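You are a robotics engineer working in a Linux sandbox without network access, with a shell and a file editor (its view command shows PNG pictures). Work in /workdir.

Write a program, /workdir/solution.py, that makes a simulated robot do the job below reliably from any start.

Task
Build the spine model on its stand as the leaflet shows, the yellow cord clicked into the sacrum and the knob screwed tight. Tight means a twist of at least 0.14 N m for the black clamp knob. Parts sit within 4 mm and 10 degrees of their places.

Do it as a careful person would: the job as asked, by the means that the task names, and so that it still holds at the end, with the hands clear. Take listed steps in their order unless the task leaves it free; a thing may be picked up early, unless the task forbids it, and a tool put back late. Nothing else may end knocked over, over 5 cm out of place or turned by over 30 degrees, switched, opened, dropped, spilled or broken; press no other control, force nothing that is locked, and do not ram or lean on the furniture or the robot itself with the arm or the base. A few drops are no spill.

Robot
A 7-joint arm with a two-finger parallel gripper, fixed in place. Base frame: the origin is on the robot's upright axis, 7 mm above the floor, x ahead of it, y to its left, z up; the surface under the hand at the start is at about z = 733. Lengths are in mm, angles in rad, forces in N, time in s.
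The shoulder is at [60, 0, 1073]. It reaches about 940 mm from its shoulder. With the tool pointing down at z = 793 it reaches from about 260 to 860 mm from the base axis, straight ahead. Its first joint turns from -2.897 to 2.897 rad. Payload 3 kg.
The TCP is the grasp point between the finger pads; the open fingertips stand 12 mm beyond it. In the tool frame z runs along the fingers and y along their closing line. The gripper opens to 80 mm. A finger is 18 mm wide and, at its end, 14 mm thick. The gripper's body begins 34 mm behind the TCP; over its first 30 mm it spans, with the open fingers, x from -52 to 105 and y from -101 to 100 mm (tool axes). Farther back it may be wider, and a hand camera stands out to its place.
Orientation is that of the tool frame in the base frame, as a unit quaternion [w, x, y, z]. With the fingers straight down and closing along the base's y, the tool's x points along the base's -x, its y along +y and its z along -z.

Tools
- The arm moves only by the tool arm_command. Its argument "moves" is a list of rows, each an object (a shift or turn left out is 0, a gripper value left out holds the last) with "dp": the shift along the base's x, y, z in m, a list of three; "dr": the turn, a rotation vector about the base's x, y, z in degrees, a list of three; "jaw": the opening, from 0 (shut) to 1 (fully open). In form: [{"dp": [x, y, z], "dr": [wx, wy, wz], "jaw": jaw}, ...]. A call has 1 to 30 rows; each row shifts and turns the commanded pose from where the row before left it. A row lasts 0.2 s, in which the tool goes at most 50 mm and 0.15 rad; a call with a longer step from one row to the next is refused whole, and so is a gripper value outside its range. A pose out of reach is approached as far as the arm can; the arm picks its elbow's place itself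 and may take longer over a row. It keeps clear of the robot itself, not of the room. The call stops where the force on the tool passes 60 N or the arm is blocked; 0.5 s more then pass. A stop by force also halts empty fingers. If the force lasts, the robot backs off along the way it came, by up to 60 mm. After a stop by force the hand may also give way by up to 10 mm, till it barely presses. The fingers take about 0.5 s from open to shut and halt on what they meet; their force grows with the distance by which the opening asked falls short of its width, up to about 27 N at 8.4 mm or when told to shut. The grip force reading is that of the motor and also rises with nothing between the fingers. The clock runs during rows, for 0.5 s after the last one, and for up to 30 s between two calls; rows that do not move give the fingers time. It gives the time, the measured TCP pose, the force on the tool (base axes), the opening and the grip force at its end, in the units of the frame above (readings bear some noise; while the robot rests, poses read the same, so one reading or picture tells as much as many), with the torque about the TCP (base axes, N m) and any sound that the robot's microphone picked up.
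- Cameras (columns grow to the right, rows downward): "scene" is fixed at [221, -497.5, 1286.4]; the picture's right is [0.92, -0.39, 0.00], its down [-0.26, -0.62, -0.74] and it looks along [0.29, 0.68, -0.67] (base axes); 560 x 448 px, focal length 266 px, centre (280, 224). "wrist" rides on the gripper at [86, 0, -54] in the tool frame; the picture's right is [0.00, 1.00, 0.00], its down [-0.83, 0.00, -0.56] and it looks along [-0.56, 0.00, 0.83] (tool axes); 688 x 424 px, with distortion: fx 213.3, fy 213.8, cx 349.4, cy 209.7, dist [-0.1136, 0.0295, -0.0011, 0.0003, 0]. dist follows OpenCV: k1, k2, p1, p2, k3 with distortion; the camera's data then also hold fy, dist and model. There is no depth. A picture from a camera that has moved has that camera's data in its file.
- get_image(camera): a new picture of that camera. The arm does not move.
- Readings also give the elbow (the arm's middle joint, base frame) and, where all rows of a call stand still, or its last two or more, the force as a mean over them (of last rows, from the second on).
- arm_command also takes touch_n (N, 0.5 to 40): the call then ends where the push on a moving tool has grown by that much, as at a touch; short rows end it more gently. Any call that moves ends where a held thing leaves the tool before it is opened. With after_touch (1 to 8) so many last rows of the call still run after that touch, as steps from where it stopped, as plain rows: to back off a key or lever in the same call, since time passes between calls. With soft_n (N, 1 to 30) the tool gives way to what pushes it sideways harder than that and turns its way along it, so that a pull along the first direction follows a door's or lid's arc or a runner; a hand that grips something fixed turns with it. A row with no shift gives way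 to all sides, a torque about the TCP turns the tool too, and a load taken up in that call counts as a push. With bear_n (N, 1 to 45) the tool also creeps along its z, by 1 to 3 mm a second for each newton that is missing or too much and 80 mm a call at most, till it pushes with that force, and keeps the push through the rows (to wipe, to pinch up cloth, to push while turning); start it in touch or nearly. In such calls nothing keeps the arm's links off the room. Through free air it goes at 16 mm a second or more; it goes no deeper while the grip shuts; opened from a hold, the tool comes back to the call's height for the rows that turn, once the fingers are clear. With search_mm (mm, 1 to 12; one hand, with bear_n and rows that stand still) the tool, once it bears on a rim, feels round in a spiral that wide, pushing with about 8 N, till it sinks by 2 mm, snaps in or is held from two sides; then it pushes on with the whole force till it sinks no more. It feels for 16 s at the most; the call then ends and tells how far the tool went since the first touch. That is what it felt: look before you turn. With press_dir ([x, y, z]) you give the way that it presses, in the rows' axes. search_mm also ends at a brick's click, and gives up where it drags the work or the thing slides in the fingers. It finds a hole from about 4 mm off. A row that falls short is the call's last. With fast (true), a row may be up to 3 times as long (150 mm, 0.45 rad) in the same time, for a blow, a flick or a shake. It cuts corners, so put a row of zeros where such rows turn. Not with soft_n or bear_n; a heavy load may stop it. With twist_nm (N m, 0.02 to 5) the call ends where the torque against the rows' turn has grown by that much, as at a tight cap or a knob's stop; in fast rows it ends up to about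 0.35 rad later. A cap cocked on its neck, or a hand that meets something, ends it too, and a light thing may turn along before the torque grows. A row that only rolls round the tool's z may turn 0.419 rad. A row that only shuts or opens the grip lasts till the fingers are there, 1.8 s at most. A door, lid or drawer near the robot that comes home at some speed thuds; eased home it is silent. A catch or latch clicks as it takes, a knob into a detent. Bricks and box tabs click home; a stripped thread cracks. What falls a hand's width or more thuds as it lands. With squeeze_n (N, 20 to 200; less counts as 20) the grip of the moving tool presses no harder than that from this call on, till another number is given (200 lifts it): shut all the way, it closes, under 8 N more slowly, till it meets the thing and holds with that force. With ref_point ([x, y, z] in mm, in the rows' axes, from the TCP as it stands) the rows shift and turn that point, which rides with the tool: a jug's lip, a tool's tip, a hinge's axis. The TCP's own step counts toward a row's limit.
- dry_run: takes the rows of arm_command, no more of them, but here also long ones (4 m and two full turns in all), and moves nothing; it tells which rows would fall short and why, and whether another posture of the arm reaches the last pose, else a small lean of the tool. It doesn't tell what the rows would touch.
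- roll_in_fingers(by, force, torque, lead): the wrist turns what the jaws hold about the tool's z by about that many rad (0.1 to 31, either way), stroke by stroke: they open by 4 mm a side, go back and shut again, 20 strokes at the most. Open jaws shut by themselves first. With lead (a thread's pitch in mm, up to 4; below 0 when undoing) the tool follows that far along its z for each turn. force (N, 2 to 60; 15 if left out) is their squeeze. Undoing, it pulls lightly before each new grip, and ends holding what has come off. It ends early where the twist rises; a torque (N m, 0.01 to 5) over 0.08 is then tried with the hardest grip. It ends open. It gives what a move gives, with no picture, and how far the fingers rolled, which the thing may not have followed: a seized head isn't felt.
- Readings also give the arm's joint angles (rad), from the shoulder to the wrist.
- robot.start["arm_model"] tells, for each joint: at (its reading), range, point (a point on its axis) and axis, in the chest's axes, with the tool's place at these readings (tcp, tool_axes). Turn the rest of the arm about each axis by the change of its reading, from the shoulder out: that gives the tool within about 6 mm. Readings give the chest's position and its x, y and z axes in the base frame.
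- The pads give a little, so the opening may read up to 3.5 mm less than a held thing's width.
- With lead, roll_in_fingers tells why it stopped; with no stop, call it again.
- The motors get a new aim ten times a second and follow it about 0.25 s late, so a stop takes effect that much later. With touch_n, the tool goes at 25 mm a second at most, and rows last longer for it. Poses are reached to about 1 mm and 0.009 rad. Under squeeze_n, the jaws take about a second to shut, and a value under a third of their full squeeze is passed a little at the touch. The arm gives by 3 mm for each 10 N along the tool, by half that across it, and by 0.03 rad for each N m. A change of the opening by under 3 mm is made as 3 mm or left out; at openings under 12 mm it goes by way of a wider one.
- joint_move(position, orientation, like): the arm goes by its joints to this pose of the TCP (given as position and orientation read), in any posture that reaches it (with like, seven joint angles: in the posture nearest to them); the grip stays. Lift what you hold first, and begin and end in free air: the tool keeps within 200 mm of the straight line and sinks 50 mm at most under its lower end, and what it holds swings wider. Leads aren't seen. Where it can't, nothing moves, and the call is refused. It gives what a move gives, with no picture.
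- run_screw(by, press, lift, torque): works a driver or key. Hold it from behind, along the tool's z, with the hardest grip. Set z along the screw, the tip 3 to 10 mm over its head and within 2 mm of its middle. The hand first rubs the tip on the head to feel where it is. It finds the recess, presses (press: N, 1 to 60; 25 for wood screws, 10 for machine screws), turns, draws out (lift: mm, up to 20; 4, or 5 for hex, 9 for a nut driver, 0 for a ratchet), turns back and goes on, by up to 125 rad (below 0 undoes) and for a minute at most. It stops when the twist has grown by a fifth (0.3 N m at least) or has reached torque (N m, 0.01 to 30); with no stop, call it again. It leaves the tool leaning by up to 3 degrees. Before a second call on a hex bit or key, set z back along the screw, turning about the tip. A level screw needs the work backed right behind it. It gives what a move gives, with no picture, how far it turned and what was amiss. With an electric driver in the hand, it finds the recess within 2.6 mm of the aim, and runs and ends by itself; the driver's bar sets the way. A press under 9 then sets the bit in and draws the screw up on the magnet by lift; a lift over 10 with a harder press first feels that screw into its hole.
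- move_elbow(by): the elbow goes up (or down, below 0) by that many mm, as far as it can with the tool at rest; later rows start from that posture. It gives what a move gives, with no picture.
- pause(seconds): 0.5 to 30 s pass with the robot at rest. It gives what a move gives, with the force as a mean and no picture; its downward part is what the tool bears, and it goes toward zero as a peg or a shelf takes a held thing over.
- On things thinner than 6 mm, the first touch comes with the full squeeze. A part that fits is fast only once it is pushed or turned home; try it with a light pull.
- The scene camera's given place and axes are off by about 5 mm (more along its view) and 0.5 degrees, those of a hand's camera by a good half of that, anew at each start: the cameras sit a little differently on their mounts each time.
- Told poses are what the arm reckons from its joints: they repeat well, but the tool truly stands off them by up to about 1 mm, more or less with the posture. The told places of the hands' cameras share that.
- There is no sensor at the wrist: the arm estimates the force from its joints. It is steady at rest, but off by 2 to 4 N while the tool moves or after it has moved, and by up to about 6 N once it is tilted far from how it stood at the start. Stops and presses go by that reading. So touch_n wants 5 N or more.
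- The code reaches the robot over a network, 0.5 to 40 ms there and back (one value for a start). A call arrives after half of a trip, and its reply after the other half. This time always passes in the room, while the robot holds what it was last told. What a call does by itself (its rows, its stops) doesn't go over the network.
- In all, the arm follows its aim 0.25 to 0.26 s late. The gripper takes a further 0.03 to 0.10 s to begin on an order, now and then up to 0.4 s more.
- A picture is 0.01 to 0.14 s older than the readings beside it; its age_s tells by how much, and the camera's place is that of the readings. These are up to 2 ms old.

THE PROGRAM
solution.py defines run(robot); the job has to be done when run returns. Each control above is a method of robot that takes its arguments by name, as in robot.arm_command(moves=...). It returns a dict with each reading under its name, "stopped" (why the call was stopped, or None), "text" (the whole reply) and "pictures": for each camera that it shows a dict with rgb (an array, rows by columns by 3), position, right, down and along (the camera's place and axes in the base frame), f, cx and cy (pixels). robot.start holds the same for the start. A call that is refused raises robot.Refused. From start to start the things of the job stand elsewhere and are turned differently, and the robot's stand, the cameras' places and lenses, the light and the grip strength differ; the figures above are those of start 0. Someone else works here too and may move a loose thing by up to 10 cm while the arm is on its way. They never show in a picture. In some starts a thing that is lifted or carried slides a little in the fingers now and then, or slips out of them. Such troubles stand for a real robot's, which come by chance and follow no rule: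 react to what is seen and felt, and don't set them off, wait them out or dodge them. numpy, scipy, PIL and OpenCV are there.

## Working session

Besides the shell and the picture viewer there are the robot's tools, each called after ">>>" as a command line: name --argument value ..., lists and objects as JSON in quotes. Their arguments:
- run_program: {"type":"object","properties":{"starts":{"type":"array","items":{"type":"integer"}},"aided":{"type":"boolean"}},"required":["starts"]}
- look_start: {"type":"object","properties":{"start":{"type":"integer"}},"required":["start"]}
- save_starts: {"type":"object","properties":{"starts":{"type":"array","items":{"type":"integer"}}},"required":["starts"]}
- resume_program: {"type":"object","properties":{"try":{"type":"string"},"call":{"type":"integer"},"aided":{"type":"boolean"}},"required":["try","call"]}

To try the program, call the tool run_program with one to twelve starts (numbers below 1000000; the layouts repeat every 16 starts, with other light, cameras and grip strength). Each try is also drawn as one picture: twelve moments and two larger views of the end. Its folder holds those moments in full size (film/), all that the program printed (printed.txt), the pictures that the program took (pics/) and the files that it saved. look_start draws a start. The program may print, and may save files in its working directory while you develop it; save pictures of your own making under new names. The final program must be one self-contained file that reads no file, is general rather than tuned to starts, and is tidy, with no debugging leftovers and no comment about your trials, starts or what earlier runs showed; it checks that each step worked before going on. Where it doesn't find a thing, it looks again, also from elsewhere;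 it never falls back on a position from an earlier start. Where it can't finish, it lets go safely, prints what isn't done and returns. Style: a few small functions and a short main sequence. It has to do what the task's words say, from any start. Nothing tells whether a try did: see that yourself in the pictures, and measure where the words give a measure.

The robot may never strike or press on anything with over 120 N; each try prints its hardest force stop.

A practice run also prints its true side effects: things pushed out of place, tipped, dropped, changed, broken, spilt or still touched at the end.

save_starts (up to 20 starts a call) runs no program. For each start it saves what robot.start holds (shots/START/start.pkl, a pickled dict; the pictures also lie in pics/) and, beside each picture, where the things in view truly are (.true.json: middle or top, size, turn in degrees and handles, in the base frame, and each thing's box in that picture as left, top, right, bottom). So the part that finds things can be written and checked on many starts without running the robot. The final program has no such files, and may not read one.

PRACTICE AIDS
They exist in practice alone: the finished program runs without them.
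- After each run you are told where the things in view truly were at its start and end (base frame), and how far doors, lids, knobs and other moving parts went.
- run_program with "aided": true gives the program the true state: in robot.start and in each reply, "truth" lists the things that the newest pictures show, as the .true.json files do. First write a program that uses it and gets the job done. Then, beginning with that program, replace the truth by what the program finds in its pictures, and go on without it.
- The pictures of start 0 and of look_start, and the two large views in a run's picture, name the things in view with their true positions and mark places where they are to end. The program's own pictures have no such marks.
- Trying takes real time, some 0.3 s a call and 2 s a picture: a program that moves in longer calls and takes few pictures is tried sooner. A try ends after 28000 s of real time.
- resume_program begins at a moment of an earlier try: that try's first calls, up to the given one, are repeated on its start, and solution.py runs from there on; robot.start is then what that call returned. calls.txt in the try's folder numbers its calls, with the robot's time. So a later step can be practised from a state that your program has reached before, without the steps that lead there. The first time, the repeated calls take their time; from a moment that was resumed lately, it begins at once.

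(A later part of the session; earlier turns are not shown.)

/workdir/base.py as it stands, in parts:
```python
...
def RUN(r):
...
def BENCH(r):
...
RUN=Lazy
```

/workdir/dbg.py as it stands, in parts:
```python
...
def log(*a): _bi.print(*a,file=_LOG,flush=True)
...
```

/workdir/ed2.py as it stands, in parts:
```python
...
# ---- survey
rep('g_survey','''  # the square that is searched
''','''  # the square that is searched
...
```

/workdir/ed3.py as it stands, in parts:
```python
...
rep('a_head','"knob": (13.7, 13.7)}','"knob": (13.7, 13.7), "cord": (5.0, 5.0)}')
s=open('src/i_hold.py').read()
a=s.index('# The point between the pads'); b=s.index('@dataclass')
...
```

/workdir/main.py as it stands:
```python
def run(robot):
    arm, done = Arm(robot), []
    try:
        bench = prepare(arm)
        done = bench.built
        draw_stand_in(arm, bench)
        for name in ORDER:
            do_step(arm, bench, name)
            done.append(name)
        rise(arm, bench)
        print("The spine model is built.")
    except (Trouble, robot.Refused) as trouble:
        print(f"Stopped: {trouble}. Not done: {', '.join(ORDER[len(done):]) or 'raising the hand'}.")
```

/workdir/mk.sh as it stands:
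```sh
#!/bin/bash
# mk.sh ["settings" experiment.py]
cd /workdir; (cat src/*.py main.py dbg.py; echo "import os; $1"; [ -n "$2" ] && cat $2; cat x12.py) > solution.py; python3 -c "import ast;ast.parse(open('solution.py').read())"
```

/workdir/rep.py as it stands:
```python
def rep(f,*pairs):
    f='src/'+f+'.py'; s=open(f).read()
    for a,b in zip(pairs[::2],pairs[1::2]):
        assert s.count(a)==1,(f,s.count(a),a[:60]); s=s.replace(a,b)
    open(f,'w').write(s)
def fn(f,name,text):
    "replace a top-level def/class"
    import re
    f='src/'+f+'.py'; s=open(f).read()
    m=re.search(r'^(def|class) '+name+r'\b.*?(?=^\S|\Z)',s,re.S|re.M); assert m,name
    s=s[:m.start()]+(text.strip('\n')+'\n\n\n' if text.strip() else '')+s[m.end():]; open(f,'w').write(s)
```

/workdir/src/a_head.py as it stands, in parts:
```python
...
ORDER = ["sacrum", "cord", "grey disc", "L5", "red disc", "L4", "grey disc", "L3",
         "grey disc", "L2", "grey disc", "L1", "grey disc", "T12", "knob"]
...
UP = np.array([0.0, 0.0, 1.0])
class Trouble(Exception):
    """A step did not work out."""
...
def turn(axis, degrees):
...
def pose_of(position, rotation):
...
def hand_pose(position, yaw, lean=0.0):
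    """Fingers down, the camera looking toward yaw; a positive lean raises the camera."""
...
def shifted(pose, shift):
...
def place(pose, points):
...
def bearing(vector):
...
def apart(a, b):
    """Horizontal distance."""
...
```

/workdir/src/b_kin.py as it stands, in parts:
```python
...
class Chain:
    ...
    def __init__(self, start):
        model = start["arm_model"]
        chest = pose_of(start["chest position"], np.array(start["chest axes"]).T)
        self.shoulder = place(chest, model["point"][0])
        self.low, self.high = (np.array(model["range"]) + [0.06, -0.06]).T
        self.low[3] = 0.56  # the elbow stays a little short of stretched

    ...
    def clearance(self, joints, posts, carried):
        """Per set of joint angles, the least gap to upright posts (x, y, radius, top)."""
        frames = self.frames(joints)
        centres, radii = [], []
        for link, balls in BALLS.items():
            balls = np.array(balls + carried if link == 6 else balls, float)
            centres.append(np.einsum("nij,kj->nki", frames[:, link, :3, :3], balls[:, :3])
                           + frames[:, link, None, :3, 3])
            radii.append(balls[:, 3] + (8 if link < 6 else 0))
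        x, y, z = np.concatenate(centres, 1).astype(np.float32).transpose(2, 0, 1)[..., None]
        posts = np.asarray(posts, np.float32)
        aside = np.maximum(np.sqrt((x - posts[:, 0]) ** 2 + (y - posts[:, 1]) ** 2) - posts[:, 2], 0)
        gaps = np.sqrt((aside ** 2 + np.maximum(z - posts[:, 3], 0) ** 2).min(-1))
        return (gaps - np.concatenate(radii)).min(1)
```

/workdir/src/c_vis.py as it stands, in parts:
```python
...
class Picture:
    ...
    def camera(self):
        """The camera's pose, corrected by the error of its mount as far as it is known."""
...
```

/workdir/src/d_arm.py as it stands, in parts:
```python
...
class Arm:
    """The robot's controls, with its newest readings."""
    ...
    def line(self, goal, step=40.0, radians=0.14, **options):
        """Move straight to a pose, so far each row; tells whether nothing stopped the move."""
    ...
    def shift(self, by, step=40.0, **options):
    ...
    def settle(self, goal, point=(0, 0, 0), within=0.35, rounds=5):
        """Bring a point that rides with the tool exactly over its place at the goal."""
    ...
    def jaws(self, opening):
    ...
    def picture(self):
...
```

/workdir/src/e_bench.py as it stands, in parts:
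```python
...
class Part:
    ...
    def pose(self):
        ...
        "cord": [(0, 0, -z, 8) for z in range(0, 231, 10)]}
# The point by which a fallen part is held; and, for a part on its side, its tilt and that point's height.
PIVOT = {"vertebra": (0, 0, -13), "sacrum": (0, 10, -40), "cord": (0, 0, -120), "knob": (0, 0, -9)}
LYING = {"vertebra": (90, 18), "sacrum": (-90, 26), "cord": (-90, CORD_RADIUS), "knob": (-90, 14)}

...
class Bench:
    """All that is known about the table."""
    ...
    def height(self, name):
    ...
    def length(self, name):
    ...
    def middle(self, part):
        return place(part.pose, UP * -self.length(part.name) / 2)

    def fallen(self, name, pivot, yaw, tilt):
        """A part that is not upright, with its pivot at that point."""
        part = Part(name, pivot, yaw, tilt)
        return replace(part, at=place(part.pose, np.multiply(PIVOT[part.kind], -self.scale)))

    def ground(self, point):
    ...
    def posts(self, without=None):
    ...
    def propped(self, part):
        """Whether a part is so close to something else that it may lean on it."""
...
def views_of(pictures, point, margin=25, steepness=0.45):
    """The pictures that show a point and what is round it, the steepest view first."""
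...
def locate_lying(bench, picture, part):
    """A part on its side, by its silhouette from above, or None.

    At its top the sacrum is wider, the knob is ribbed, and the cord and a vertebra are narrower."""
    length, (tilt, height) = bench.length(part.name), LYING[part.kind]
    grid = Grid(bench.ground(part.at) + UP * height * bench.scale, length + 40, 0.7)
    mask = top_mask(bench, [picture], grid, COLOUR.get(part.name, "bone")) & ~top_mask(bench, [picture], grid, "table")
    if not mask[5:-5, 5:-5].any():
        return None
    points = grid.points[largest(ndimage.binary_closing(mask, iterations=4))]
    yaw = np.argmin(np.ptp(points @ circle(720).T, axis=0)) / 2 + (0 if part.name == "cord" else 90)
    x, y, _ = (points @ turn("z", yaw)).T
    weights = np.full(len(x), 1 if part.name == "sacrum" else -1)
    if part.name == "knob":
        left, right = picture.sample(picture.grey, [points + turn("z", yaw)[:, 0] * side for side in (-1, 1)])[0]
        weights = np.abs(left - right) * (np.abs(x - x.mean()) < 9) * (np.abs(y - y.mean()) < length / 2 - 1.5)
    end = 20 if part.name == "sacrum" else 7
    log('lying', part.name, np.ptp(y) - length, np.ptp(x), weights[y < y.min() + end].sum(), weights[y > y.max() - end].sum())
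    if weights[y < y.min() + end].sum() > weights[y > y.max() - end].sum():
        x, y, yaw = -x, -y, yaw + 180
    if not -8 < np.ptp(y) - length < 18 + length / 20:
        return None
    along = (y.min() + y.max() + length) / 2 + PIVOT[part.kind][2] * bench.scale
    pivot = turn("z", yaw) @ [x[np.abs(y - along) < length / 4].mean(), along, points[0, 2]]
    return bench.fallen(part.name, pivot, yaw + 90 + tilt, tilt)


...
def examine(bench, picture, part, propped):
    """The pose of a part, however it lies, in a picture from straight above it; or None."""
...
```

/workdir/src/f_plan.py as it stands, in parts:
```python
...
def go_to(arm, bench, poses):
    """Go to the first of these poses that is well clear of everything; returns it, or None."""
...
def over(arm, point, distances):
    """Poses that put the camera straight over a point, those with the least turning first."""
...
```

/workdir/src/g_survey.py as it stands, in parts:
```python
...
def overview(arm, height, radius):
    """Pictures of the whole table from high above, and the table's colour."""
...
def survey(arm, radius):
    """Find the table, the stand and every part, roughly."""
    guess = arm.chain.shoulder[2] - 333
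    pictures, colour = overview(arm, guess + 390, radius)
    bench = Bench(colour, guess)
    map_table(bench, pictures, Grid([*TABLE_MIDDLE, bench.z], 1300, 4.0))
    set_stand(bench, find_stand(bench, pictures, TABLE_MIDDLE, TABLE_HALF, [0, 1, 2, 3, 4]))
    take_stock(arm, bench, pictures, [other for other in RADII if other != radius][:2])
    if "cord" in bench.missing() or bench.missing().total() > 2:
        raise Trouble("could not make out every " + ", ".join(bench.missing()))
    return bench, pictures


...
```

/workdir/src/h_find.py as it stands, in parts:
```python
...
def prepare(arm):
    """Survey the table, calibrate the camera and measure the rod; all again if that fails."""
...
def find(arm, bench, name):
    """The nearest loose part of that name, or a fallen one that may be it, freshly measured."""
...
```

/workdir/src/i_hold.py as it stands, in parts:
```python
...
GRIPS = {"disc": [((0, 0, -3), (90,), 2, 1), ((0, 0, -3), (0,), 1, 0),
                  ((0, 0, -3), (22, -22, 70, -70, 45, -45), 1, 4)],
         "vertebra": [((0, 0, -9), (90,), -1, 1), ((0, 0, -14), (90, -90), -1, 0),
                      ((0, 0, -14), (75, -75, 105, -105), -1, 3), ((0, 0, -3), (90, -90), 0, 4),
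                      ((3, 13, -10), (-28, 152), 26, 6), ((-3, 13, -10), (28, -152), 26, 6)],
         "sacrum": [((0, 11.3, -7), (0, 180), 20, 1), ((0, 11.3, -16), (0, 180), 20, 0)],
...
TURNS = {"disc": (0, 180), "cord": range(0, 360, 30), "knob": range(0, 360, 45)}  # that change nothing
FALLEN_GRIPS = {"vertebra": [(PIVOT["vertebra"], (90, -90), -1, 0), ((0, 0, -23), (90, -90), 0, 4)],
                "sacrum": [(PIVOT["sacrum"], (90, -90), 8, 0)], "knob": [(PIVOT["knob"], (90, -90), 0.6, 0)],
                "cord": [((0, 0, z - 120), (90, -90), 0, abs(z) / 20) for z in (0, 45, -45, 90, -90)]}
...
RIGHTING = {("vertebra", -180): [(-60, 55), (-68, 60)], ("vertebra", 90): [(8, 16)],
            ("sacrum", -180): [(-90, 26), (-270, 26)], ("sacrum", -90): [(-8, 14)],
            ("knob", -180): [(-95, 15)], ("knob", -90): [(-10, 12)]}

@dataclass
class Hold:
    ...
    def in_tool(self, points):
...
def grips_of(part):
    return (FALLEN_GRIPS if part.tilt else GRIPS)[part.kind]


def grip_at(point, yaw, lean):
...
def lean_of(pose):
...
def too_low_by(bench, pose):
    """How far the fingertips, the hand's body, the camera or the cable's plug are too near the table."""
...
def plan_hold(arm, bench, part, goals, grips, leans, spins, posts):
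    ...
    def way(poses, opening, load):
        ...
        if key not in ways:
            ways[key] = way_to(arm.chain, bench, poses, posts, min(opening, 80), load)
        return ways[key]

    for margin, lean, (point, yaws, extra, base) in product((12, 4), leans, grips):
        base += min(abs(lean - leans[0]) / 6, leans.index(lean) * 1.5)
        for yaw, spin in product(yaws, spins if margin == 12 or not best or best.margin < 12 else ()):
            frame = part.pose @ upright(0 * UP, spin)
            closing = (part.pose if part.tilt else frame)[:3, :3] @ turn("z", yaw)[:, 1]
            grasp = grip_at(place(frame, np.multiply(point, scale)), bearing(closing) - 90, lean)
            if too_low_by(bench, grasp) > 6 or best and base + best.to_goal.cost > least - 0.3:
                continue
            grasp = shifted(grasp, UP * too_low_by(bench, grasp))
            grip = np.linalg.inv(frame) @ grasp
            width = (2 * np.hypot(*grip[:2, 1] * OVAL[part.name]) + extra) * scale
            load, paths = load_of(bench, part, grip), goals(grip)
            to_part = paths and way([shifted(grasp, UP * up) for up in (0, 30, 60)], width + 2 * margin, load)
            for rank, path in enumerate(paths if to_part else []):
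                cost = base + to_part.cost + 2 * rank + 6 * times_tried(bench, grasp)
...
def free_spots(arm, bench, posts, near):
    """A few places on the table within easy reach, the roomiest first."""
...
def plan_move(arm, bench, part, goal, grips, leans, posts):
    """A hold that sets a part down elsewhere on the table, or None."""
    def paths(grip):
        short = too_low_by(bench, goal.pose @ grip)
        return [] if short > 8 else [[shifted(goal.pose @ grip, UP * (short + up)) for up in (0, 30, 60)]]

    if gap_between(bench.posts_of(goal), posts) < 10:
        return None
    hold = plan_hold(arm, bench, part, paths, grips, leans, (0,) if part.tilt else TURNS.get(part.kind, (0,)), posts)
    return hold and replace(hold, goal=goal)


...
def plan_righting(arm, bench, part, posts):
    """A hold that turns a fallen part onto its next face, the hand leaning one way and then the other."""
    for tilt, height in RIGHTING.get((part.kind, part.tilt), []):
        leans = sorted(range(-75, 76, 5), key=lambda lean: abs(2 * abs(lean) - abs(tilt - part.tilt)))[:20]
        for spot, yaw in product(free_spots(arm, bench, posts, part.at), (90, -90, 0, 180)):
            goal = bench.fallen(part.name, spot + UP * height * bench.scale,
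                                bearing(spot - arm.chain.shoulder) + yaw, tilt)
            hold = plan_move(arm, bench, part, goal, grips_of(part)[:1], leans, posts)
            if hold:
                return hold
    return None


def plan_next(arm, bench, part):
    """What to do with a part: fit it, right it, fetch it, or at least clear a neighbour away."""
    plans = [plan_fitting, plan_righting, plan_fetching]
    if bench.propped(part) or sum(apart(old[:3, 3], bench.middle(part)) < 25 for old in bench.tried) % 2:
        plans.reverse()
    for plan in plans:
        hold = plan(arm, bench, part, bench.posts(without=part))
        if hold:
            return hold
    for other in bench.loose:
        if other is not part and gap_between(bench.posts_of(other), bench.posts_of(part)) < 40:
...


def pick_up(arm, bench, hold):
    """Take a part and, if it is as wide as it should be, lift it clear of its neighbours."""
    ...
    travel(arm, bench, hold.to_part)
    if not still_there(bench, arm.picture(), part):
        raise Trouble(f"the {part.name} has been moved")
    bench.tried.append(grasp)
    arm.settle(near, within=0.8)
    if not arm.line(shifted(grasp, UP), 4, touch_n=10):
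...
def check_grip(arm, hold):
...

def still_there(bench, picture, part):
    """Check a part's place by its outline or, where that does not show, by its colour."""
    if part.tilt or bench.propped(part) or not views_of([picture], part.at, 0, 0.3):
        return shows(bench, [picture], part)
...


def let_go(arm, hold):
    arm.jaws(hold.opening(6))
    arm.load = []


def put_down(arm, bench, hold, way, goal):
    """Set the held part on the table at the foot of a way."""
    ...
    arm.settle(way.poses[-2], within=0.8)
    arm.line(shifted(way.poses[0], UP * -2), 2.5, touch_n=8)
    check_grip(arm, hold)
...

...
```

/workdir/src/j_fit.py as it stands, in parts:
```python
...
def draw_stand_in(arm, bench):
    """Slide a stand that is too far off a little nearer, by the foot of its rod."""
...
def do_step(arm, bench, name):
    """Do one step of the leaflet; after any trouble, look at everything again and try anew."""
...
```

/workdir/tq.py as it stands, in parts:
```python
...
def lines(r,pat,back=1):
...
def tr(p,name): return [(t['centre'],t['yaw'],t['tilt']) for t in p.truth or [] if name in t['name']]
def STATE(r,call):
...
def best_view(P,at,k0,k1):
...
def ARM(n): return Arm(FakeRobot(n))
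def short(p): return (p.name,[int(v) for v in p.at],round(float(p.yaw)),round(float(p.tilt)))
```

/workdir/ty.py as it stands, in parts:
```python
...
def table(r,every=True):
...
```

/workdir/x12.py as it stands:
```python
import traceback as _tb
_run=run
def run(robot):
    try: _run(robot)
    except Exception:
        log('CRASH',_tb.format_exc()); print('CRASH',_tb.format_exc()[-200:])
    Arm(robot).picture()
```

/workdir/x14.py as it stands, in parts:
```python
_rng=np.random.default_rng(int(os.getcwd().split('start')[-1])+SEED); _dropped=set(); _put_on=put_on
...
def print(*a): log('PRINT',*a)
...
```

```bash
cd /workdir && python3 - <<'E'
from rep import *
rep('i_hold','''    if bench.propped(part) or sum(apart(old[:3, 3], bench.middle(part)) < 25 for old in bench.tried) % 2:
        plans.reverse()
''','''    failures = sum(apart(old[:3, 3], bench.middle(part)) < 25 for old in bench.tried)
    if failures % 2 or bench.tried and bench.propped(part):
        plans.reverse()
''','''    bench.tried.append(grasp)
    arm.settle(near''','''    arm.settle(near''','''    if not still_there(bench, arm.picture(), part):''','''    bench.tried.append(grasp)
    if not still_there(bench, arm.picture(), part, exactly=not hold.goal and not part.tilt):''',
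'def still_there(bench, picture, part):','def still_there(bench, picture, part, exactly):',
'    if part.tilt or bench.propped(part) or not views_of(','    if not exactly or not views_of(')
E
cat > tr6.py <<'E'
from tq import *
import base
def plan(b,part,n):
    arm=ARM(n); t0=time.time()
    for pl in (plan_fitting,plan_righting,plan_fetching):
        t0=time.time(); h=pl(arm,b,part,b.posts(without=part))
        print('  ',pl.__name__,'%.1fs'%(time.time()-t0),h and (h.margin,round(h.width),h.grip[:3,3],round(lean_of(h.to_part.poses[0])),round(lean_of(h.to_goal.poses[0])),round(h.to_part.cost,1),round(h.to_goal.cost,1),h.goal and short(h.goal)))
def case(r,call,name,i,n):
    b=STATE(r,call); P=RUN(r); x=lines(r,"^look_at Part.name='%s"%name)[i]; at=np.array(eval(re.findall(r'array\((\[.*?\])',x[1])[0]))
    if name=='cord': at=at-turn('z',float(re.findall(r'yaw=np.float64\((.*?)\)',x[1])[0]))@[0,110,0]
    b.loose=[p for p in b.loose if apart(b.middle(p),at)>25 and p.name!=name]; f=examine(b,P[x[0][0]],Part(name,at),False); print(r,f and short(f))
    if f: b.loose.append(f); plan(b,f,n)
    return b,f
if __name__=='__main__':
  case('026_start10',1718,'L5',2,10)
  case('026_start10',1179,'cord',1,10)
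  b,f=case('026_start0',102,'sacrum',1,0)
  for nm,tilt,h in (('sacrum',-90,26),('knob',-90,14),('knob',-180,9),('vertebra',90,18)):
    b.loose[-1]=f=b.fallen(nm,np.array([520,420,b.z+h]),30,tilt); print(short(f)); plan(b,f,0)
E
python3 tr6.py; grep -n "^look_at Part(name='vertebra'" runs/026_start5/log.txt | head -3 | cut -c1-200
```

```text
letters 1.0012281
026_start10 ('L5', [473, 266, 742], 298, -180)
   plan_fitting 0.0s None
   plan_righting 1.1s None
   plan_fetching 1.4s (12, 51, array([ -0.  ,   0.  , -29.03]), 0, 0, np.float64(1.8), np.float64(0.0), ('L5', [442, 321, 742], 298, -180))
lying cord -2.9328772140623016 10.398084402829486 -81 -118
026_start10 ('cord', [366, 2, 746], 452, -90)
   plan_fitting 0.2s None
   plan_righting 0.0s None
   plan_fetching 0.5s (12, 9, array([ -0.  ,  -9.82, -28.08]), 0, 0, np.float64(0.0), np.float64(0.0), ('cord', [344, -80, 746], 452, -90))
notch 0.022621678
026_start0 ('sacrum', [624, -45, 734], -27, -180)
   plan_fitting 0.0s None
   plan_righting 0.2s (12, 65, array([ -0.  ,   4.8 , -45.72]), -45, 45, np.float64(2.9), np.float64(0.0), ('sacrum', [594, 9, 770], 91, -90))
   plan_fetching 0.7s (12, 65, array([ -0.  ,   8.55, -47.75]), 12, 12, np.float64(0.3), np.float64(0.0), ('sacrum', [635, 10, 734], -27, -180))
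('sacrum', [499, 455, 770], 30, -90)
   plan_fitting 0.0s None
   plan_righting 0.2s (12, 65, array([  0.  ,   4.36, -35.6 ]), -40, 42, np.float64(2.7), np.float64(0.2), ('sacrum', [497, 452, 789], 136, -8))
   plan_fetching 0.3s (12, 65, array([  0.  ,   2.6 , -40.42]), 0, 0, np.float64(0.0), np.float64(0.0), ('sacrum', [481, 471, 770], 30, -90))
('knob', [515, 427, 748], 30, -90)
   plan_fitting 0.0s None
   plan_righting 0.2s (12, 28, array([ 0.  , -5.75, -4.27]), 40, -40, np.float64(0.0), np.float64(0.2), ('knob', [493, 448, 755], 136, -10))
   plan_fetching 0.2s (12, 28, array([ 0.  , -7.5 , -9.09]), 0, 0, np.float64(0.0), np.float64(0.0), ('knob', [489, 457, 748], 30, -90))
('knob', [520, 420, 734], 30, -180)
   plan_fitting 0.0s None
   plan_righting 0.2s (12, 28, array([  0.  ,  -5.3 , -17.44]), 45, -40, np.float64(0.0), np.float64(0.2), ('knob', [487, 443, 748], 136, -95))
   plan_fetching 0.3s (12, 28, array([  0.  ,   0.  , -16.59]), 0, 0, np.float64(0.0), np.float64(0.0), ('knob', [494, 449, 734], 30, -180))
('vertebra', [526, 408, 752], 30, 90)
   plan_fitting 0.0s None
   plan_righting 0.1s (12, 50, array([ 0.  ,  6.4 , -8.32]), -40, 42, np.float64(0.2), np.float64(1.0), ('vertebra', [481, 393, 763], 133, 8))
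   plan_fetching 0.2s (12, 50, array([  0.  ,   7.5 , -13.14]), 0, 0, np.float64(0.0), np.float64(0.0), ('vertebra', [487, 380, 752], 30, 90))
```

```bash
cd /workdir && cat > tr7.py <<'E'
from tq import *
b=BENCH('026_start5'); P=RUN('026_start5')
f=examine(b,P[452],Part('vertebra',np.array([735,481,b.z+27.])),False); print(f and (short(f),b.middle(f)),tr(P[452],'red tip'))
f=examine(b,P[87],Part('cord',np.array([628,-166,b.z+27.])),False); print(f and (short(f),b.middle(f)),tr(P[87],'cord'),P[87].camera[:3,3])
P=RUN('020_start5')
for n,at in (('sacrum',[551,147,770]),('knob',[528,-438,756])):
    ks=set(best_view(P,at,a,c) for a,c in ((3,39),(3,12),(12,20),(20,30),(30,39)))
    for k in ks:
        b.colour=np.median(P[k].colour[30:250,170:520].reshape(-1,3),axis=0)
        f=examine(b,P[k],Part(n,np.append(at[:2],b.z+b.height(n))),False); print(k,P[k].camera[:3,3]-at,f and (short(f),b.middle(f)),tr(P[k],n))
E
python3 tr7.py
```

```text
lying vertebra 12.768349069238088 109.38941904955895 -578 -281
(('vertebra', [721, 474, 760], 315, 90), array([731.39, 484.26, 760.74])) [([737.0, 483.0, 783.0], -46.0, 90)]
lying cord 17.88332146928522 15.888192410800684 -120 -92
(('cord', [578, -69, 747], 28, -90), array([ 634.56, -176.56,  747.08])) [([628.0, -166.0, 763.0], 25.0, 98)] [ 622.  -154.6  992.3]
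lying sacrum 22.47000883522111 119.36456079175332 2383 2541
25 [201.68   9.39 302.35] None [([551.0, 147.0, 770.0], 119.0, 90)]
lying sacrum 3.8118534220814695 181.89316358956336 6138 4731
34 [ 181.14 -472.23  301.67] (('sacrum', [518, 148, 779], 477, -90), array([541.74, 160.08, 779.66])) [([551.0, 147.0, 770.0], 119.0, 90)]
lying sacrum -35.55919664348306 99.16011046078779 2159 2159
3 [ 136.8  -500.25  303.06] None [([551.0, 147.0, 770.0], 119.0, 90)]
lying sacrum 11.111032025095199 96.91805691607374 2326 3488
15 [-75.17  48.49 301.97] (('sacrum', [529, 135, 779], 120, -90), array([552.33, 148.82, 779.66])) [([551.0, 147.0, 770.0], 119.0, 90)]
knob 0.5694444444444444
lying knob 5.336050006932513 38.90073143324952 440.6004 443.3204
32 [241.65 200.14 315.86] (('knob', [526, -451, 756], 211, -90), array([ 521.2 , -443.34,  756.54])) [([528.0, -438.0, 756.0], 153.0, 87)]
knob 0.0
knob 0.0
20 [181.99 740.31 317.06] None [([528.0, -438.0, 756.0], 153.0, 87)]
knob 0.0
knob 0.0
12 [-109.15  699.51  118.76] None [([528.0, -438.0, 756.0], 153.0, 87)]
knob 0.4305555555555556
lying knob 2.6858561771317717 28.167329898484013 830.78986 1386.3038
5 [ -2.13  -0.78 150.16] (('knob', [523, -445, 756], 154, -90), array([ 528.21, -436.88,  756.54])) [([528.0, -438.0, 756.0], 153.0, 87)]
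```

```bash
cd /workdir && python3 - <<'E'
from rep import *
rep('e_bench','''    if not -8 < np.ptp(y) - length < 18 + length / 20:''','''    if not -8 < np.ptp(y) - length < {"knob": 6, "cord": 30}.get(part.name, 19):''')
E
cat > x15.py <<'E'
_S=int(os.getcwd().split('start')[-1]); _rng=np.random.default_rng(_S+SEED); _dropped=set(); _put_on=put_on
RADII=(600,440)
def _truth(arm,name=None):
    if name: return [(t['centre'],int(t['yaw']),t['tilt']) for t in arm.reply.get('truth') or [] if name in t['name']]
    arm.picture(); return [(t['name'][:8],[int(c) for c in t['centre']],int(t['yaw']),t['tilt']) for t in _TRUTH['t'] or [] if t['tilt']>3 and 'leaf' not in t['name']]
def put_on(arm,bench,hold):
    key=len(bench.built),hold.part.name
    if key not in _dropped and hold.part.name in DROP:
        _dropped.add(key); spot=free_spots(arm,bench,bench.posts(),np.array([600,200,0.]))[0]; az=bearing(spot-arm.chain.shoulder)
        h=HIGH+(200 if hold.part.name=='cord' else 0)
        go_to(arm,bench,(hand_pose(spot+UP*h,az+_rng.uniform(-60,60),np.clip(lean_of(arm.pose)+_rng.uniform(-1,1)*TILT,-50,65))@pose_of(0*UP,turn('x',_rng.uniform(-1,1)*TILT)) for _ in range(30)))
        arm.jaws(80); arm.jaws(0); log('DROPPED',hold.part.name,arm.pose[:3,3].round(),_truth(arm)); check_grip(arm,hold)
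    _put_on(arm,bench,hold)
_feed=feed
def feed(arm,bench,hold,*a):
    if hold.part.name=='cord':
        arm.picture(); log('CORD',[(t['centre'],t['yaw'],t['tilt']) for t in _TRUTH['t'] or [] if 'cord' in t['name']],place(arm.pose,hold.in_tool(UP*-bench.length('cord')/2)),bench.socket)
    _feed(arm,bench,hold,*a)
_fails=[0]
def print(*a):
    log('PRINT',*a); _fails[0]+=1
    if _fails[0]>FAILS: _fails[0]=0; raise Trouble('too many')
def _lay(arm,bench,name,goals):
    part=find(arm,bench,name); key=part.kind,part.tilt; old=RIGHTING.get(key); RIGHTING[key]=goals; g=GRIPS[part.kind]; GRIPS[part.kind]=FALLEN_GRIPS[part.kind]
    hold=plan_righting(arm,bench,part,bench.posts(without=part)); GRIPS[part.kind]=g; RIGHTING[key]=old or []
    if hold: pick_up(arm,bench,hold); put_down(arm,bench,hold,hold.to_goal,hold.goal)
    log('LAID',name,bool(hold),_truth(arm))
def run(robot):
    arm=Arm(robot); bench=prepare(arm); draw_stand_in(arm,bench)
    ORDER[:]=[ORDER[i] for i in STEPS]+[n for i,n in enumerate(ORDER) if i not in STEPS]
    for name in list(ORDER[:len(STEPS)]):
        _fails[0]=0
        try:
            for goals in LAY.get(name,[]): _lay(arm,bench,name,goals)
            do_step(arm,bench,name); bench.built.append(name); log('DONE',name,_truth(arm))
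        except Trouble as t:
            log('FAILED',name,t,_truth(arm)); ORDER.append(ORDER.pop(len(bench.built)))
            if name=='sacrum': break
def screw_knob(arm,bench,hold):
    feed(arm, bench, hold, hold.to_goal.poses[0][2, 3], 1.5, 8, 5.5); let_go(arm,hold); log('KNOBON',_truth(arm)); raise SystemError
E
cat > ev.sh <<'E'
#!/bin/bash
# ev.sh RUN [extra regex]: events of the tries of a run
for d in /workdir/runs/$1_*; do echo "== $d"; grep -E "^(DROPPED|DONE|FAILED|KNOBON|TROUBLE|CRASH|LAID|CORD|[A-Za-z]*Error|$2)" $d/log.txt | sed -E 's/Part\(name=//g; s/np.float64//g; s/array//g; s/(\.[0-9]{2})[0-9]+/\1/g' | cut -c1-${3:-170}; done
E
chmod +x ev.sh; ./mk.sh "SEED=0; TILT=40; HIGH=170; FAILS=3; DROP=('sacrum','cord'); STEPS=(0,1,5,7,14); LAY={'L4':[[(-120,55),(-112,60)]],'L3':[[(88,19)]],'knob':[[(-88,15)],[(-172,12)]]}" x15.py
```

```text
(no output)
```

>>> run_program --starts '[0,5,13]' --aided true

```text
start 0: the program ran to its end; ended at 413 s after 257 calls; force stops 0; side effects: none; picture: runs/027_start0/film.png
truly, at the start (base frame, mm): model stand middle [476.0, -76.0, 881.0], turned 113.0 degrees; model sacrum middle [695.0, 102.0, 758.0], turned 25.0 degrees; grey spinal disc middle [583.0, -302.0, 738.0], turned 54.0 degrees; red tipped vertebra middle [691.0, 583.0, 748.0], turned -140.0 degrees; red spinal disc middle [522.0, 139.0, 738.0], turned 126.0 degrees; orange tipped vertebra middle [374.0, 278.0, 748.0], turned -131.0 degrees; grey spinal disc middle [747.0, -256.0, 738.0], turned 84.0 degrees; green tipped vertebra middle [735.0, 262.0, 748.0], turned -48.0 degrees; grey spinal disc middle [443.0, -224.0, 738.0], turned -115.0 degrees; blue tipped vertebra middle [875.0, -210.0, 748.0], turned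 -152.0 degrees; grey spinal disc middle [721.0, -66.0, 738.0], turned 148.0 degrees; purple tipped vertebra middle [355.0, 485.0, 748.0], turned -48.0 degrees; grey spinal disc middle [794.0, 8.0, 738.0], turned -26.0 degrees; black tipped vertebra middle [619.0, 386.0, 748.0], turned 32.0 degrees; yellow spinal cord rod middle [798.0, -147.0, 861.0], turned 13.0 degrees; black clamp knob middle [811.0, -81.0, 742.0], turned -99.0 degrees
truly, at the end (base frame, mm): model stand middle [476.0, -76.0, 881.0], turned 113.0 degrees; model sacrum middle [393.0, 371.0, 761.0], turned 115.0 degrees; grey spinal disc middle [583.0, -302.0, 738.0], turned 54.0 degrees; red tipped vertebra middle [691.0, 583.0, 748.0], turned -140.0 degrees; red spinal disc middle [522.0, 139.0, 738.0], turned 126.0 degrees; orange tipped vertebra middle [374.0, 278.0, 748.0], turned -131.0 degrees; grey spinal disc middle [747.0, -256.0, 738.0], turned 84.0 degrees; green tipped vertebra middle [735.0, 262.0, 748.0], turned -48.0 degrees; grey spinal disc middle [443.0, -224.0, 738.0], turned -115.0 degrees; blue tipped vertebra middle [875.0, -210.0, 748.0], turned -152.0 degrees; grey spinal disc middle [721.0, -66.0, 738.0], turned 148.0 degrees; purple tipped vertebra middle [355.0, 485.0, 748.0], turned -48.0 degrees; grey spinal disc middle [794.0, 8.0, 738.0], turned -26.0 degrees; black tipped vertebra middle [619.0, 386.0, 748.0], turned 32.0 degrees; yellow spinal cord rod middle [798.0, -147.0, 861.0], turned 13.0 degrees; black clamp knob middle [811.0, -81.0, 742.0], turned -99.0 degrees

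start 5: the program ran to its end; ended at 435 s after 263 calls; force stops 0; side effects: none; picture: runs/027_start5/film.png
truly, at the start (base frame, mm): model stand middle [710.0, -41.0, 896.0], turned -68.0 degrees; model sacrum middle [594.0, 190.0, 768.0], turned 97.0 degrees; grey spinal disc middle [571.0, -495.0, 747.0], turned 128.0 degrees; red tipped vertebra middle [699.0, 441.0, 758.0], turned 87.0 degrees; red spinal disc middle [520.0, -139.0, 747.0], turned -175.0 degrees; orange tipped vertebra middle [462.0, 213.0, 758.0], turned 41.0 degrees; grey spinal disc middle [408.0, -152.0, 747.0], turned -171.0 degrees; green tipped vertebra middle [724.0, 281.0, 758.0], turned -148.0 degrees; grey spinal disc middle [467.0, -215.0, 747.0], turned -141.0 degrees; blue tipped vertebra middle [639.0, -218.0, 758.0], turned -60.0 degrees; grey spinal disc middle [667.0, -438.0, 747.0], turned 15.0 degrees; purple tipped vertebra middle [777.0, 154.0, 758.0], turned -94.0 degrees; grey spinal disc middle [835.0, -413.0, 747.0], turned 122.0 degrees; black tipped vertebra middle [446.0, 19.0, 758.0], turned -14.0 degrees; yellow spinal cord rod middle [749.0, -282.0, 875.0], turned 5.0 degrees; black clamp knob middle [690.0, -350.0, 751.0], turned -65.0 degrees
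truly, at the end (base frame, mm): model stand middle [710.0, -41.0, 896.0], turned -68.0 degrees; model sacrum middle [619.0, 68.0, 771.0], turned 38.0 degrees; grey spinal disc middle [571.0, -495.0, 747.0], turned 128.0 degrees; red tipped vertebra middle [699.0, 441.0, 758.0], turned 87.0 degrees; red spinal disc middle [520.0, -139.0, 747.0], turned -175.0 degrees; orange tipped vertebra middle [462.0, 213.0, 758.0], turned 41.0 degrees; grey spinal disc middle [408.0, -152.0, 747.0], turned -171.0 degrees; green tipped vertebra middle [724.0, 281.0, 758.0], turned -148.0 degrees; grey spinal disc middle [467.0, -215.0, 747.0], turned -141.0 degrees; blue tipped vertebra middle [639.0, -218.0, 758.0], turned -60.0 degrees; grey spinal disc middle [667.0, -438.0, 747.0], turned 15.0 degrees; purple tipped vertebra middle [777.0, 154.0, 758.0], turned -94.0 degrees; black tipped vertebra middle [446.0, 19.0, 758.0], turned -14.0 degrees; yellow spinal cord rod middle [749.0, -282.0, 875.0], turned 5.0 degrees; black clamp knob middle [690.0, -350.0, 751.0], turned -65.0 degrees; spine model leaflet middle [958.0, 221.0, 867.0], turned -86.0 degrees

start 13: the program ran to its end; ended at 324 s after 213 calls; force stops 0; side effects: none; picture: runs/027_start13/film.png
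truly, at the start (base frame, mm): model stand middle [649.0, 158.0, 882.0], turned -69.0 degrees; model sacrum middle [418.0, -27.0, 764.0], turned 71.0 degrees; grey spinal disc middle [518.0, 142.0, 745.0], turned 8.0 degrees; red tipped vertebra middle [601.0, 551.0, 755.0], turned -130.0 degrees; red spinal disc middle [625.0, -17.0, 745.0], turned 112.0 degrees; orange tipped vertebra middle [428.0, 114.0, 755.0], turned 85.0 degrees; grey spinal disc middle [838.0, -134.0, 745.0], turned 20.0 degrees; green tipped vertebra middle [706.0, 382.0, 755.0], turned 81.0 degrees; grey spinal disc middle [647.0, -240.0, 745.0], turned 26.0 degrees; blue tipped vertebra middle [815.0, -6.0, 755.0], turned -45.0 degrees; grey spinal disc middle [647.0, -356.0, 745.0], turned 78.0 degrees; purple tipped vertebra middle [312.0, 250.0, 755.0], turned -2.0 degrees; grey spinal disc middle [748.0, -234.0, 745.0], turned 123.0 degrees; black tipped vertebra middle [445.0, 537.0, 755.0], turned 149.0 degrees; yellow spinal cord rod middle [742.0, -123.0, 863.0], turned 12.0 degrees; black clamp knob middle [615.0, -138.0, 749.0], turned -77.0 degrees
truly, at the end (base frame, mm):
```

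```bash
cd /workdir; ./ev.sh 027 "grip|down|lying|look_at|notch" 150
```

```text
== /workdir/runs/027_start0
notch 0.91
look_at 'sacrum', at=([700.17,  89.49, 784.61]), yaw=(24.10), tilt=0.0) 'sacrum', at=([700.08,  89.45, 784.61]), yaw=(25.16), tilt=0.0)
grip sacrum 57.0 57.67 [-6.05 11.43 -2.61] -50
DROPPED sacrum [581. 243. 904.] [('model sa', [392, 366, 761], 110, 90)]
TROUBLE the sacrum slipped out of the fingers
lying sacrum 12.72 105.14 3266 2496
look_at 'sacrum', at=([392.67, 362.67, 784.61]), yaw=0.0, tilt=0.0) 'sacrum', at=([417.97, 372.38, 770.44]), yaw=(288.5), tilt=-90)
TROUBLE the fingers met something beside the sacrum
lying sacrum 12.34 104.80 3209 2528
look_at 'sacrum', at=([392.32, 366.74, 784.61]), yaw=0.0, tilt=0.0) 'sacrum', at=([417.83, 377.43, 770.44]), yaw=(292.0), tilt=-90)
TROUBLE the fingers met something beside the sacrum
lying sacrum 12.96 108.32 3164 2550
look_at 'sacrum', at=([394.17, 364.7 , 784.61]), yaw=0.0, tilt=0.0) 'sacrum', at=([418.76, 379.42, 770.44]), yaw=(296.5), tilt=-90)
FAILED sacrum too many [('model sa', [393, 371, 761], 115, 90)]
== /workdir/runs/027_start13
notch 0.70
look_at 'sacrum', at=([429.19, -32.31, 788.36]), yaw=(71.60), tilt=0.0) 'sacrum', at=([428.43, -31.73, 788.36]), yaw=(70.74), tilt=0.0)
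grip sacrum 54.7 55.30 [-5.87 10.96 -2.16] -50
DROPPED sacrum [554. 296. 909.] []
TROUBLE the sacrum slipped out of the fingers
notch 0.02
look_at 'sacrum', at=([487.58, 171.12, 788.36]), yaw=(53.55), tilt=0.0) 'sacrum', at=([487.84, 172.26, 739.84]), yaw=(234.18), tilt=-180)
grip sacrum 69.1 62.09 [ -0.     9.09 -50.95] 0
TROUBLE the sacrum slipped out of the fingers
notch 0.01
look_at 'sacrum', at=([487.04, 171.95, 788.36]), yaw=(54.33), tilt=0.0) 'sacrum', at=([486.78, 172.47, 739.84]), yaw=(234.48), tilt=-180)
grip sacrum 64.4 62.09 [ -0.     8.59 -53.76] 0
TROUBLE the sacrum slipped out of the fingers
notch 0.02
look_at 'sacrum', at=([486.25, 172.57, 788.36]), yaw=(54.57), tilt=0.0) 'sacrum', at=([486.35, 173.22, 739.84]), yaw=(234.60), tilt=-180)
grip sacrum 68.8 62.09 [ -0.     9.6  -50.85] 0
FAILED sacrum too many []
== /workdir/runs/027_start5
notch 0.66
look_at 'sacrum', at=([607.09, 191.11, 794.25]), yaw=(-262.10), tilt=0.0) 'sacrum', at=([606.43, 191.55, 794.25]), yaw=(-263.56), tilt=0.0)
grip sacrum 59.5 59.90 [-5.75 11.88 -2.55] -50
DROPPED sacrum [604. 187. 912.] [('model sa', [627, 76, 771], 38, 90)]
TROUBLE the sacrum slipped out of the fingers
lying sacrum 14.49 114.12 2669 3270
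look_at 'sacrum', at=([626.61,  77.58, 794.25]), yaw=0.0, tilt=0.0) 'sacrum', at=([645.2 ,  55.14, 779.53]), yaw=(217.5), tilt=-90)
TROUBLE the fingers met something beside the sacrum
lying sacrum 14.29 113.75 2649 3398
look_at 'sacrum', at=([625.1 ,  75.14, 794.25]), yaw=0.0, tilt=0.0) 'sacrum', at=([642.44,  53.31, 779.53]), yaw=(219.5), tilt=-90)
TROUBLE the fingers met something beside the sacrum
lying sacrum 14.06 113.66 3430 2598
look_at 'sacrum', at=([624.05,  73.89, 794.25]), yaw=0.0, tilt=0.0) 'sacrum', at=([640.19,  51.2 , 779.53]), yaw=(579.5), tilt=-90)
FAILED sacrum too many [('model sa', [621, 69, 771], 38, 90)]
```

```bash
cd /workdir && python3 - <<'E'
from rep import *
rep('b_kin','''        self.low[3] = 0.56''','''        self.floor = self.shoulder[2] - 333  # the table's top, give or take a centimetre
        self.low[3] = 0.56''','''        return (gaps - np.concatenate(radii)).min(1)''','''        radii = np.concatenate(radii)
        return (np.where(radii > 45, np.minimum(gaps, z[..., 0] - self.floor), gaps) - radii).min(1)''',
'''the least gap to upright posts (x, y, radius, top)."""''','''the least gap to upright posts (x, y, radius, top) or from arm to table."""''')
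rep('g_survey','''    guess = arm.chain.shoulder[2] - 333
    pictures, colour = overview(arm, guess + 390, radius)
    bench = Bench(colour, guess)''','''    pictures, colour = overview(arm, arm.chain.floor + 390, radius)
    bench = Bench(colour, arm.chain.floor)''')
rep('e_bench','''# The point by which a fallen part is held; and, for a part on its side, its tilt and that point's height.
PIVOT = {"vertebra": (0, 0, -13), "sacrum": (0, 10, -40), "cord": (0, 0, -120), "knob": (0, 0, -9)}
''','''# For a part on its side: its tilt, and how high its middle is.
''','"sacrum": (-90, 26)','"sacrum": (-90, 28)',
'''        return place(part.pose, UP * -self.length(part.name) / 2)
''','''        return place(part.pose, (0, 11 * self.scale * (part.name == "sacrum"), -self.length(part.name) / 2))
''','''    def fallen(self, name, pivot, yaw, tilt):
        """A part that is not upright, with its pivot at that point."""
        part = Part(name, pivot, yaw, tilt)
        return replace(part, at=place(part.pose, np.multiply(PIVOT[part.kind], -self.scale)))
''','''    def centred(self, name, middle, yaw, tilt):
        return Part(name, middle - self.middle(Part(name, 0 * UP, yaw, tilt)), yaw, tilt)
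''','''    along = (y.min() + y.max() + length) / 2 + PIVOT[part.kind][2] * bench.scale
    pivot = turn("z", yaw) @ [x[np.abs(y - along) < length / 4].mean(), along, points[0, 2]]
    return bench.fallen(part.name, pivot, yaw + 90 + tilt, tilt)
''','''    middle = turn("z", yaw) @ [x.mean(), (y.min() + y.max()) / 2, points[0, 2]]
    return bench.centred(part.name, middle, yaw + 90 + tilt, tilt)
''')
s=open('src/i_hold.py').read(); a=s.index('FALLEN_GRIPS = '); b=s.index('@dataclass')
s=s[:a]+'''# By a fallen part's kind and tilt: its grips, and the tilts and heights of its middle at which
# it is let go so that it settles on the next face.
FALLEN_GRIPS = {("vertebra", -180): [((0, 0, -13), (90, -90), -1, 0), ((0, 0, -23), (90, -90), 0, 4)],
                ("vertebra", 90): [((0, 0, -13), (90, -90), -1, 0)],
                ("sacrum", -180): [((0, 11, -41), (0, 180), 19, 0)],
                ("sacrum", -90): [((0, 0, -25), (0, 180), 50, 0)],
                ("knob", -180): [((0, 0, -9), (90, -90), 0.6, 0), ((0, 0, -9), (0, 45, -45), 0.6, 0)],
                ("knob", -90): [((0, 0, -9), (90, -90), 0.6, 0), ((0, -4, -9), (0, 180), 18, 0)],
                ("cord", -90): [((0, 0, z - 120), (90, -90), 0, abs(z) / 20) for z in (0, 45, -45, 90, -90)]}
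RIGHTING = {("vertebra", -180): [(-60, 55), (-68, 60)], ("vertebra", 90): [(8, 16)],
            ("sacrum", -180): [(-226, 38), (-134, 38)], ("sacrum", -90): [(-45, 37)],
            ("knob", -180): [(-95, 15)], ("knob", -90): [(-10, 12)]}


'''+s[b:]
open('src/i_hold.py','w').write(s)
rep('i_hold','''    return (FALLEN_GRIPS if part.tilt else GRIPS)[part.kind]''','''    return FALLEN_GRIPS[part.kind, part.tilt] if part.tilt else GRIPS[part.kind]''',
'''            closing = (part.pose if part.tilt else frame)[:3, :3] @ turn("z", yaw)[:, 1]
            grasp = grip_at(place(frame, np.multiply(point, scale)), bearing(closing) - 90, lean)
''','''            grasp = grip_at(place(frame, np.multiply(point, scale)), part.yaw + yaw + spin * (not part.tilt), lean)
''','''        return [] if short > 8 else [[shifted(goal.pose @ grip, UP * (short + up)) for up in (0, 30, 60)]]
''','''        back = (goal.pose @ grip)[:3, 2] * [-60, -60, 0] * (goal.tilt != part.tilt)
        return [] if short > 8 else [[shifted(goal.pose @ grip, UP * short + by) for by in (back, 0, UP * 30, UP * 60)]]
''','''    """A hold that sets a part down elsewhere on the table, or None."""''','''    """A hold that sets a part down elsewhere on the table, or None.

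    Off a part that it has tilted the hand backs away level, which tips the part over."""''',
'''        leans = sorted(range(-75, 76, 5), key=lambda lean: abs(2 * abs(lean) - abs(tilt - part.tilt)))[:20]
''','''        swing = 0 if part.name == "sacrum" else abs(tilt - part.tilt)  # the sacrum is tilted sideways
        leans = sorted(range(-75, 76, 5), key=lambda lean: abs(2 * abs(lean) - swing))[:24 if swing else 3]
''','bench.fallen(','bench.centred(',
'''    arm.line(shifted(way.poses[0], UP * -2), 2.5, touch_n=8)''','''    arm.line(shifted(way.poses[-4], UP * -2), 2.5, touch_n=8)''',
'''    let_go(arm, hold)
    arm.shift(UP * 60, 15)
    bench.loose''','''    let_go(arm, hold)
    arm.shift(way.poses[0][:3, 3] - way.poses[-4][:3, 3], 3, touch_n=15)
    arm.shift(UP * 60, 15)
    bench.loose''')
E
sed -i 's/b.fallen/b.centred/; s/-90,26/-90,28/' tr6.py; python3 tr6.py | grep -v "fitting 0.0"
```

```text
letters 1.0012281
026_start10 ('L5', [473, 266, 742], 298, -180)
   plan_righting 1.6s None
   plan_fetching 3.8s (12, 51, array([ -0.  ,   0.  , -29.03]), 0, 0, np.float64(1.8), np.float64(0.0), ('L5', [442, 321, 742], 298, -180))
lying cord -2.9328772140623016 10.398084402829486 -81 -118
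026_start10 ('cord', [366, 2, 746], 452, -90)
   plan_fitting 0.3s None
   plan_righting 0.0s None
   plan_fetching 0.5s (12, 9, array([ -0.  ,  -9.82, -28.08]), 0, 0, np.float64(0.0), np.float64(0.0), ('cord', [344, -80, 746], 452, -90))
notch 0.022621678
026_start0 ('sacrum', [624, -45, 734], -27, -180)
   plan_righting 1.3s (12, 57, array([  0.65,  11.12, -48.9 ]), 5, 5, np.float64(1.3), np.float64(0.0), ('sacrum', [635, 0, 747], 1, -226))
   plan_fetching 0.9s (12, 57, array([  0.65,  11.12, -48.9 ]), 5, 5, np.float64(1.3), np.float64(0.0), ('sacrum', [640, 19, 734], -27, -180))
('sacrum', [507, 441, 773], 30, -90)
   plan_righting 0.4s (12, 51, array([  0.  ,  -7.5 , -25.26]), 0, 0, np.float64(0.0), np.float64(2.6), ('sacrum', [501, 456, 797], -44, -45))
   plan_fetching 0.5s (12, 51, array([  0.  ,  -7.5 , -25.26]), 0, 0, np.float64(0.0), np.float64(0.0), ('sacrum', [481, 471, 773], 30, -90))
('knob', [515, 427, 748], 30, -90)
   plan_righting 0.2s (12, 28, array([ 0.  , -5.3 , -3.79]), 45, -35, np.float64(0.0), np.float64(0.2), ('knob', [493, 448, 755], 136, -10))
   plan_fetching 0.3s (12, 28, array([ 0.  , -7.5 , -9.09]), 0, 0, np.float64(0.0), np.float64(0.0), ('knob', [489, 457, 748], 30, -90))
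('knob', [520, 420, 734], 30, -180)
   plan_righting 1.0s (12, 28, array([ -0.  ,  -4.3 , -17.59]), -35, 50, np.float64(1.1), np.float64(2.5), ('knob', [500, 443, 748], 226, -95))
   plan_fetching 1.2s (12, 28, array([  0.  ,   0.  , -16.59]), 0, 0, np.float64(0.0), np.float64(0.0), ('knob', [494, 449, 734], 30, -180))
('vertebra', [526, 408, 752], 30, 90)
   plan_righting 0.1s (12, 50, array([ 0.  ,  6.4 , -8.32]), -40, 42, np.float64(0.2), np.float64(3.3), ('vertebra', [481, 393, 763], 133, 8))
   plan_fetching 0.2s (12, 50, array([  0.  ,   7.5 , -13.14]), 0, 0, np.float64(0.0), np.float64(0.0), ('vertebra', [487, 380, 752], 30, 90))
```

```bash
cd /workdir && python3 - <<'E'
from rep import *
rep('i_hold','''        short = too_low_by(bench, goal.pose @ grip)
        back = (goal.pose @ grip)[:3, 2] * [-60, -60, 0] * (goal.tilt != part.tilt)
        return [] if short > 8 else [[shifted(goal.pose @ grip, UP * short + by) for by in (back, 0, UP * 30, UP * 60)]]
''','''        pose = goal.pose @ grip
        short, back = too_low_by(bench, pose), pose[:3, 1] * pose[2, 1] * [-90, -90, 0]
        return [] if short > 8 else [[shifted(pose, UP * short + by) for by in (back, 0, UP * 30, UP * 60)]]
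''','Off a part that it has tilted the hand backs away level, which tips the part over.','A hand that is tilted sideways backs away level, so that its upper finger tips the part over.')
E
sed -i 's/GRIPS\[part.kind\]=FALLEN_GRIPS\[part.kind\]/GRIPS[part.kind]=FALLEN_GRIPS[part.kind,-180]/' x15.py; ./mk.sh "SEED=0; TILT=40; HIGH=170; FAILS=3; DROP=('sacrum','cord'); STEPS=(0,1,5,7,14); LAY={'L4':[[(-120,55),(-112,60)]],'L3':[[(88,19)]],'knob':[[(-88,15)],[(-172,12)]]}" x15.py
```

```text
(no output)
```

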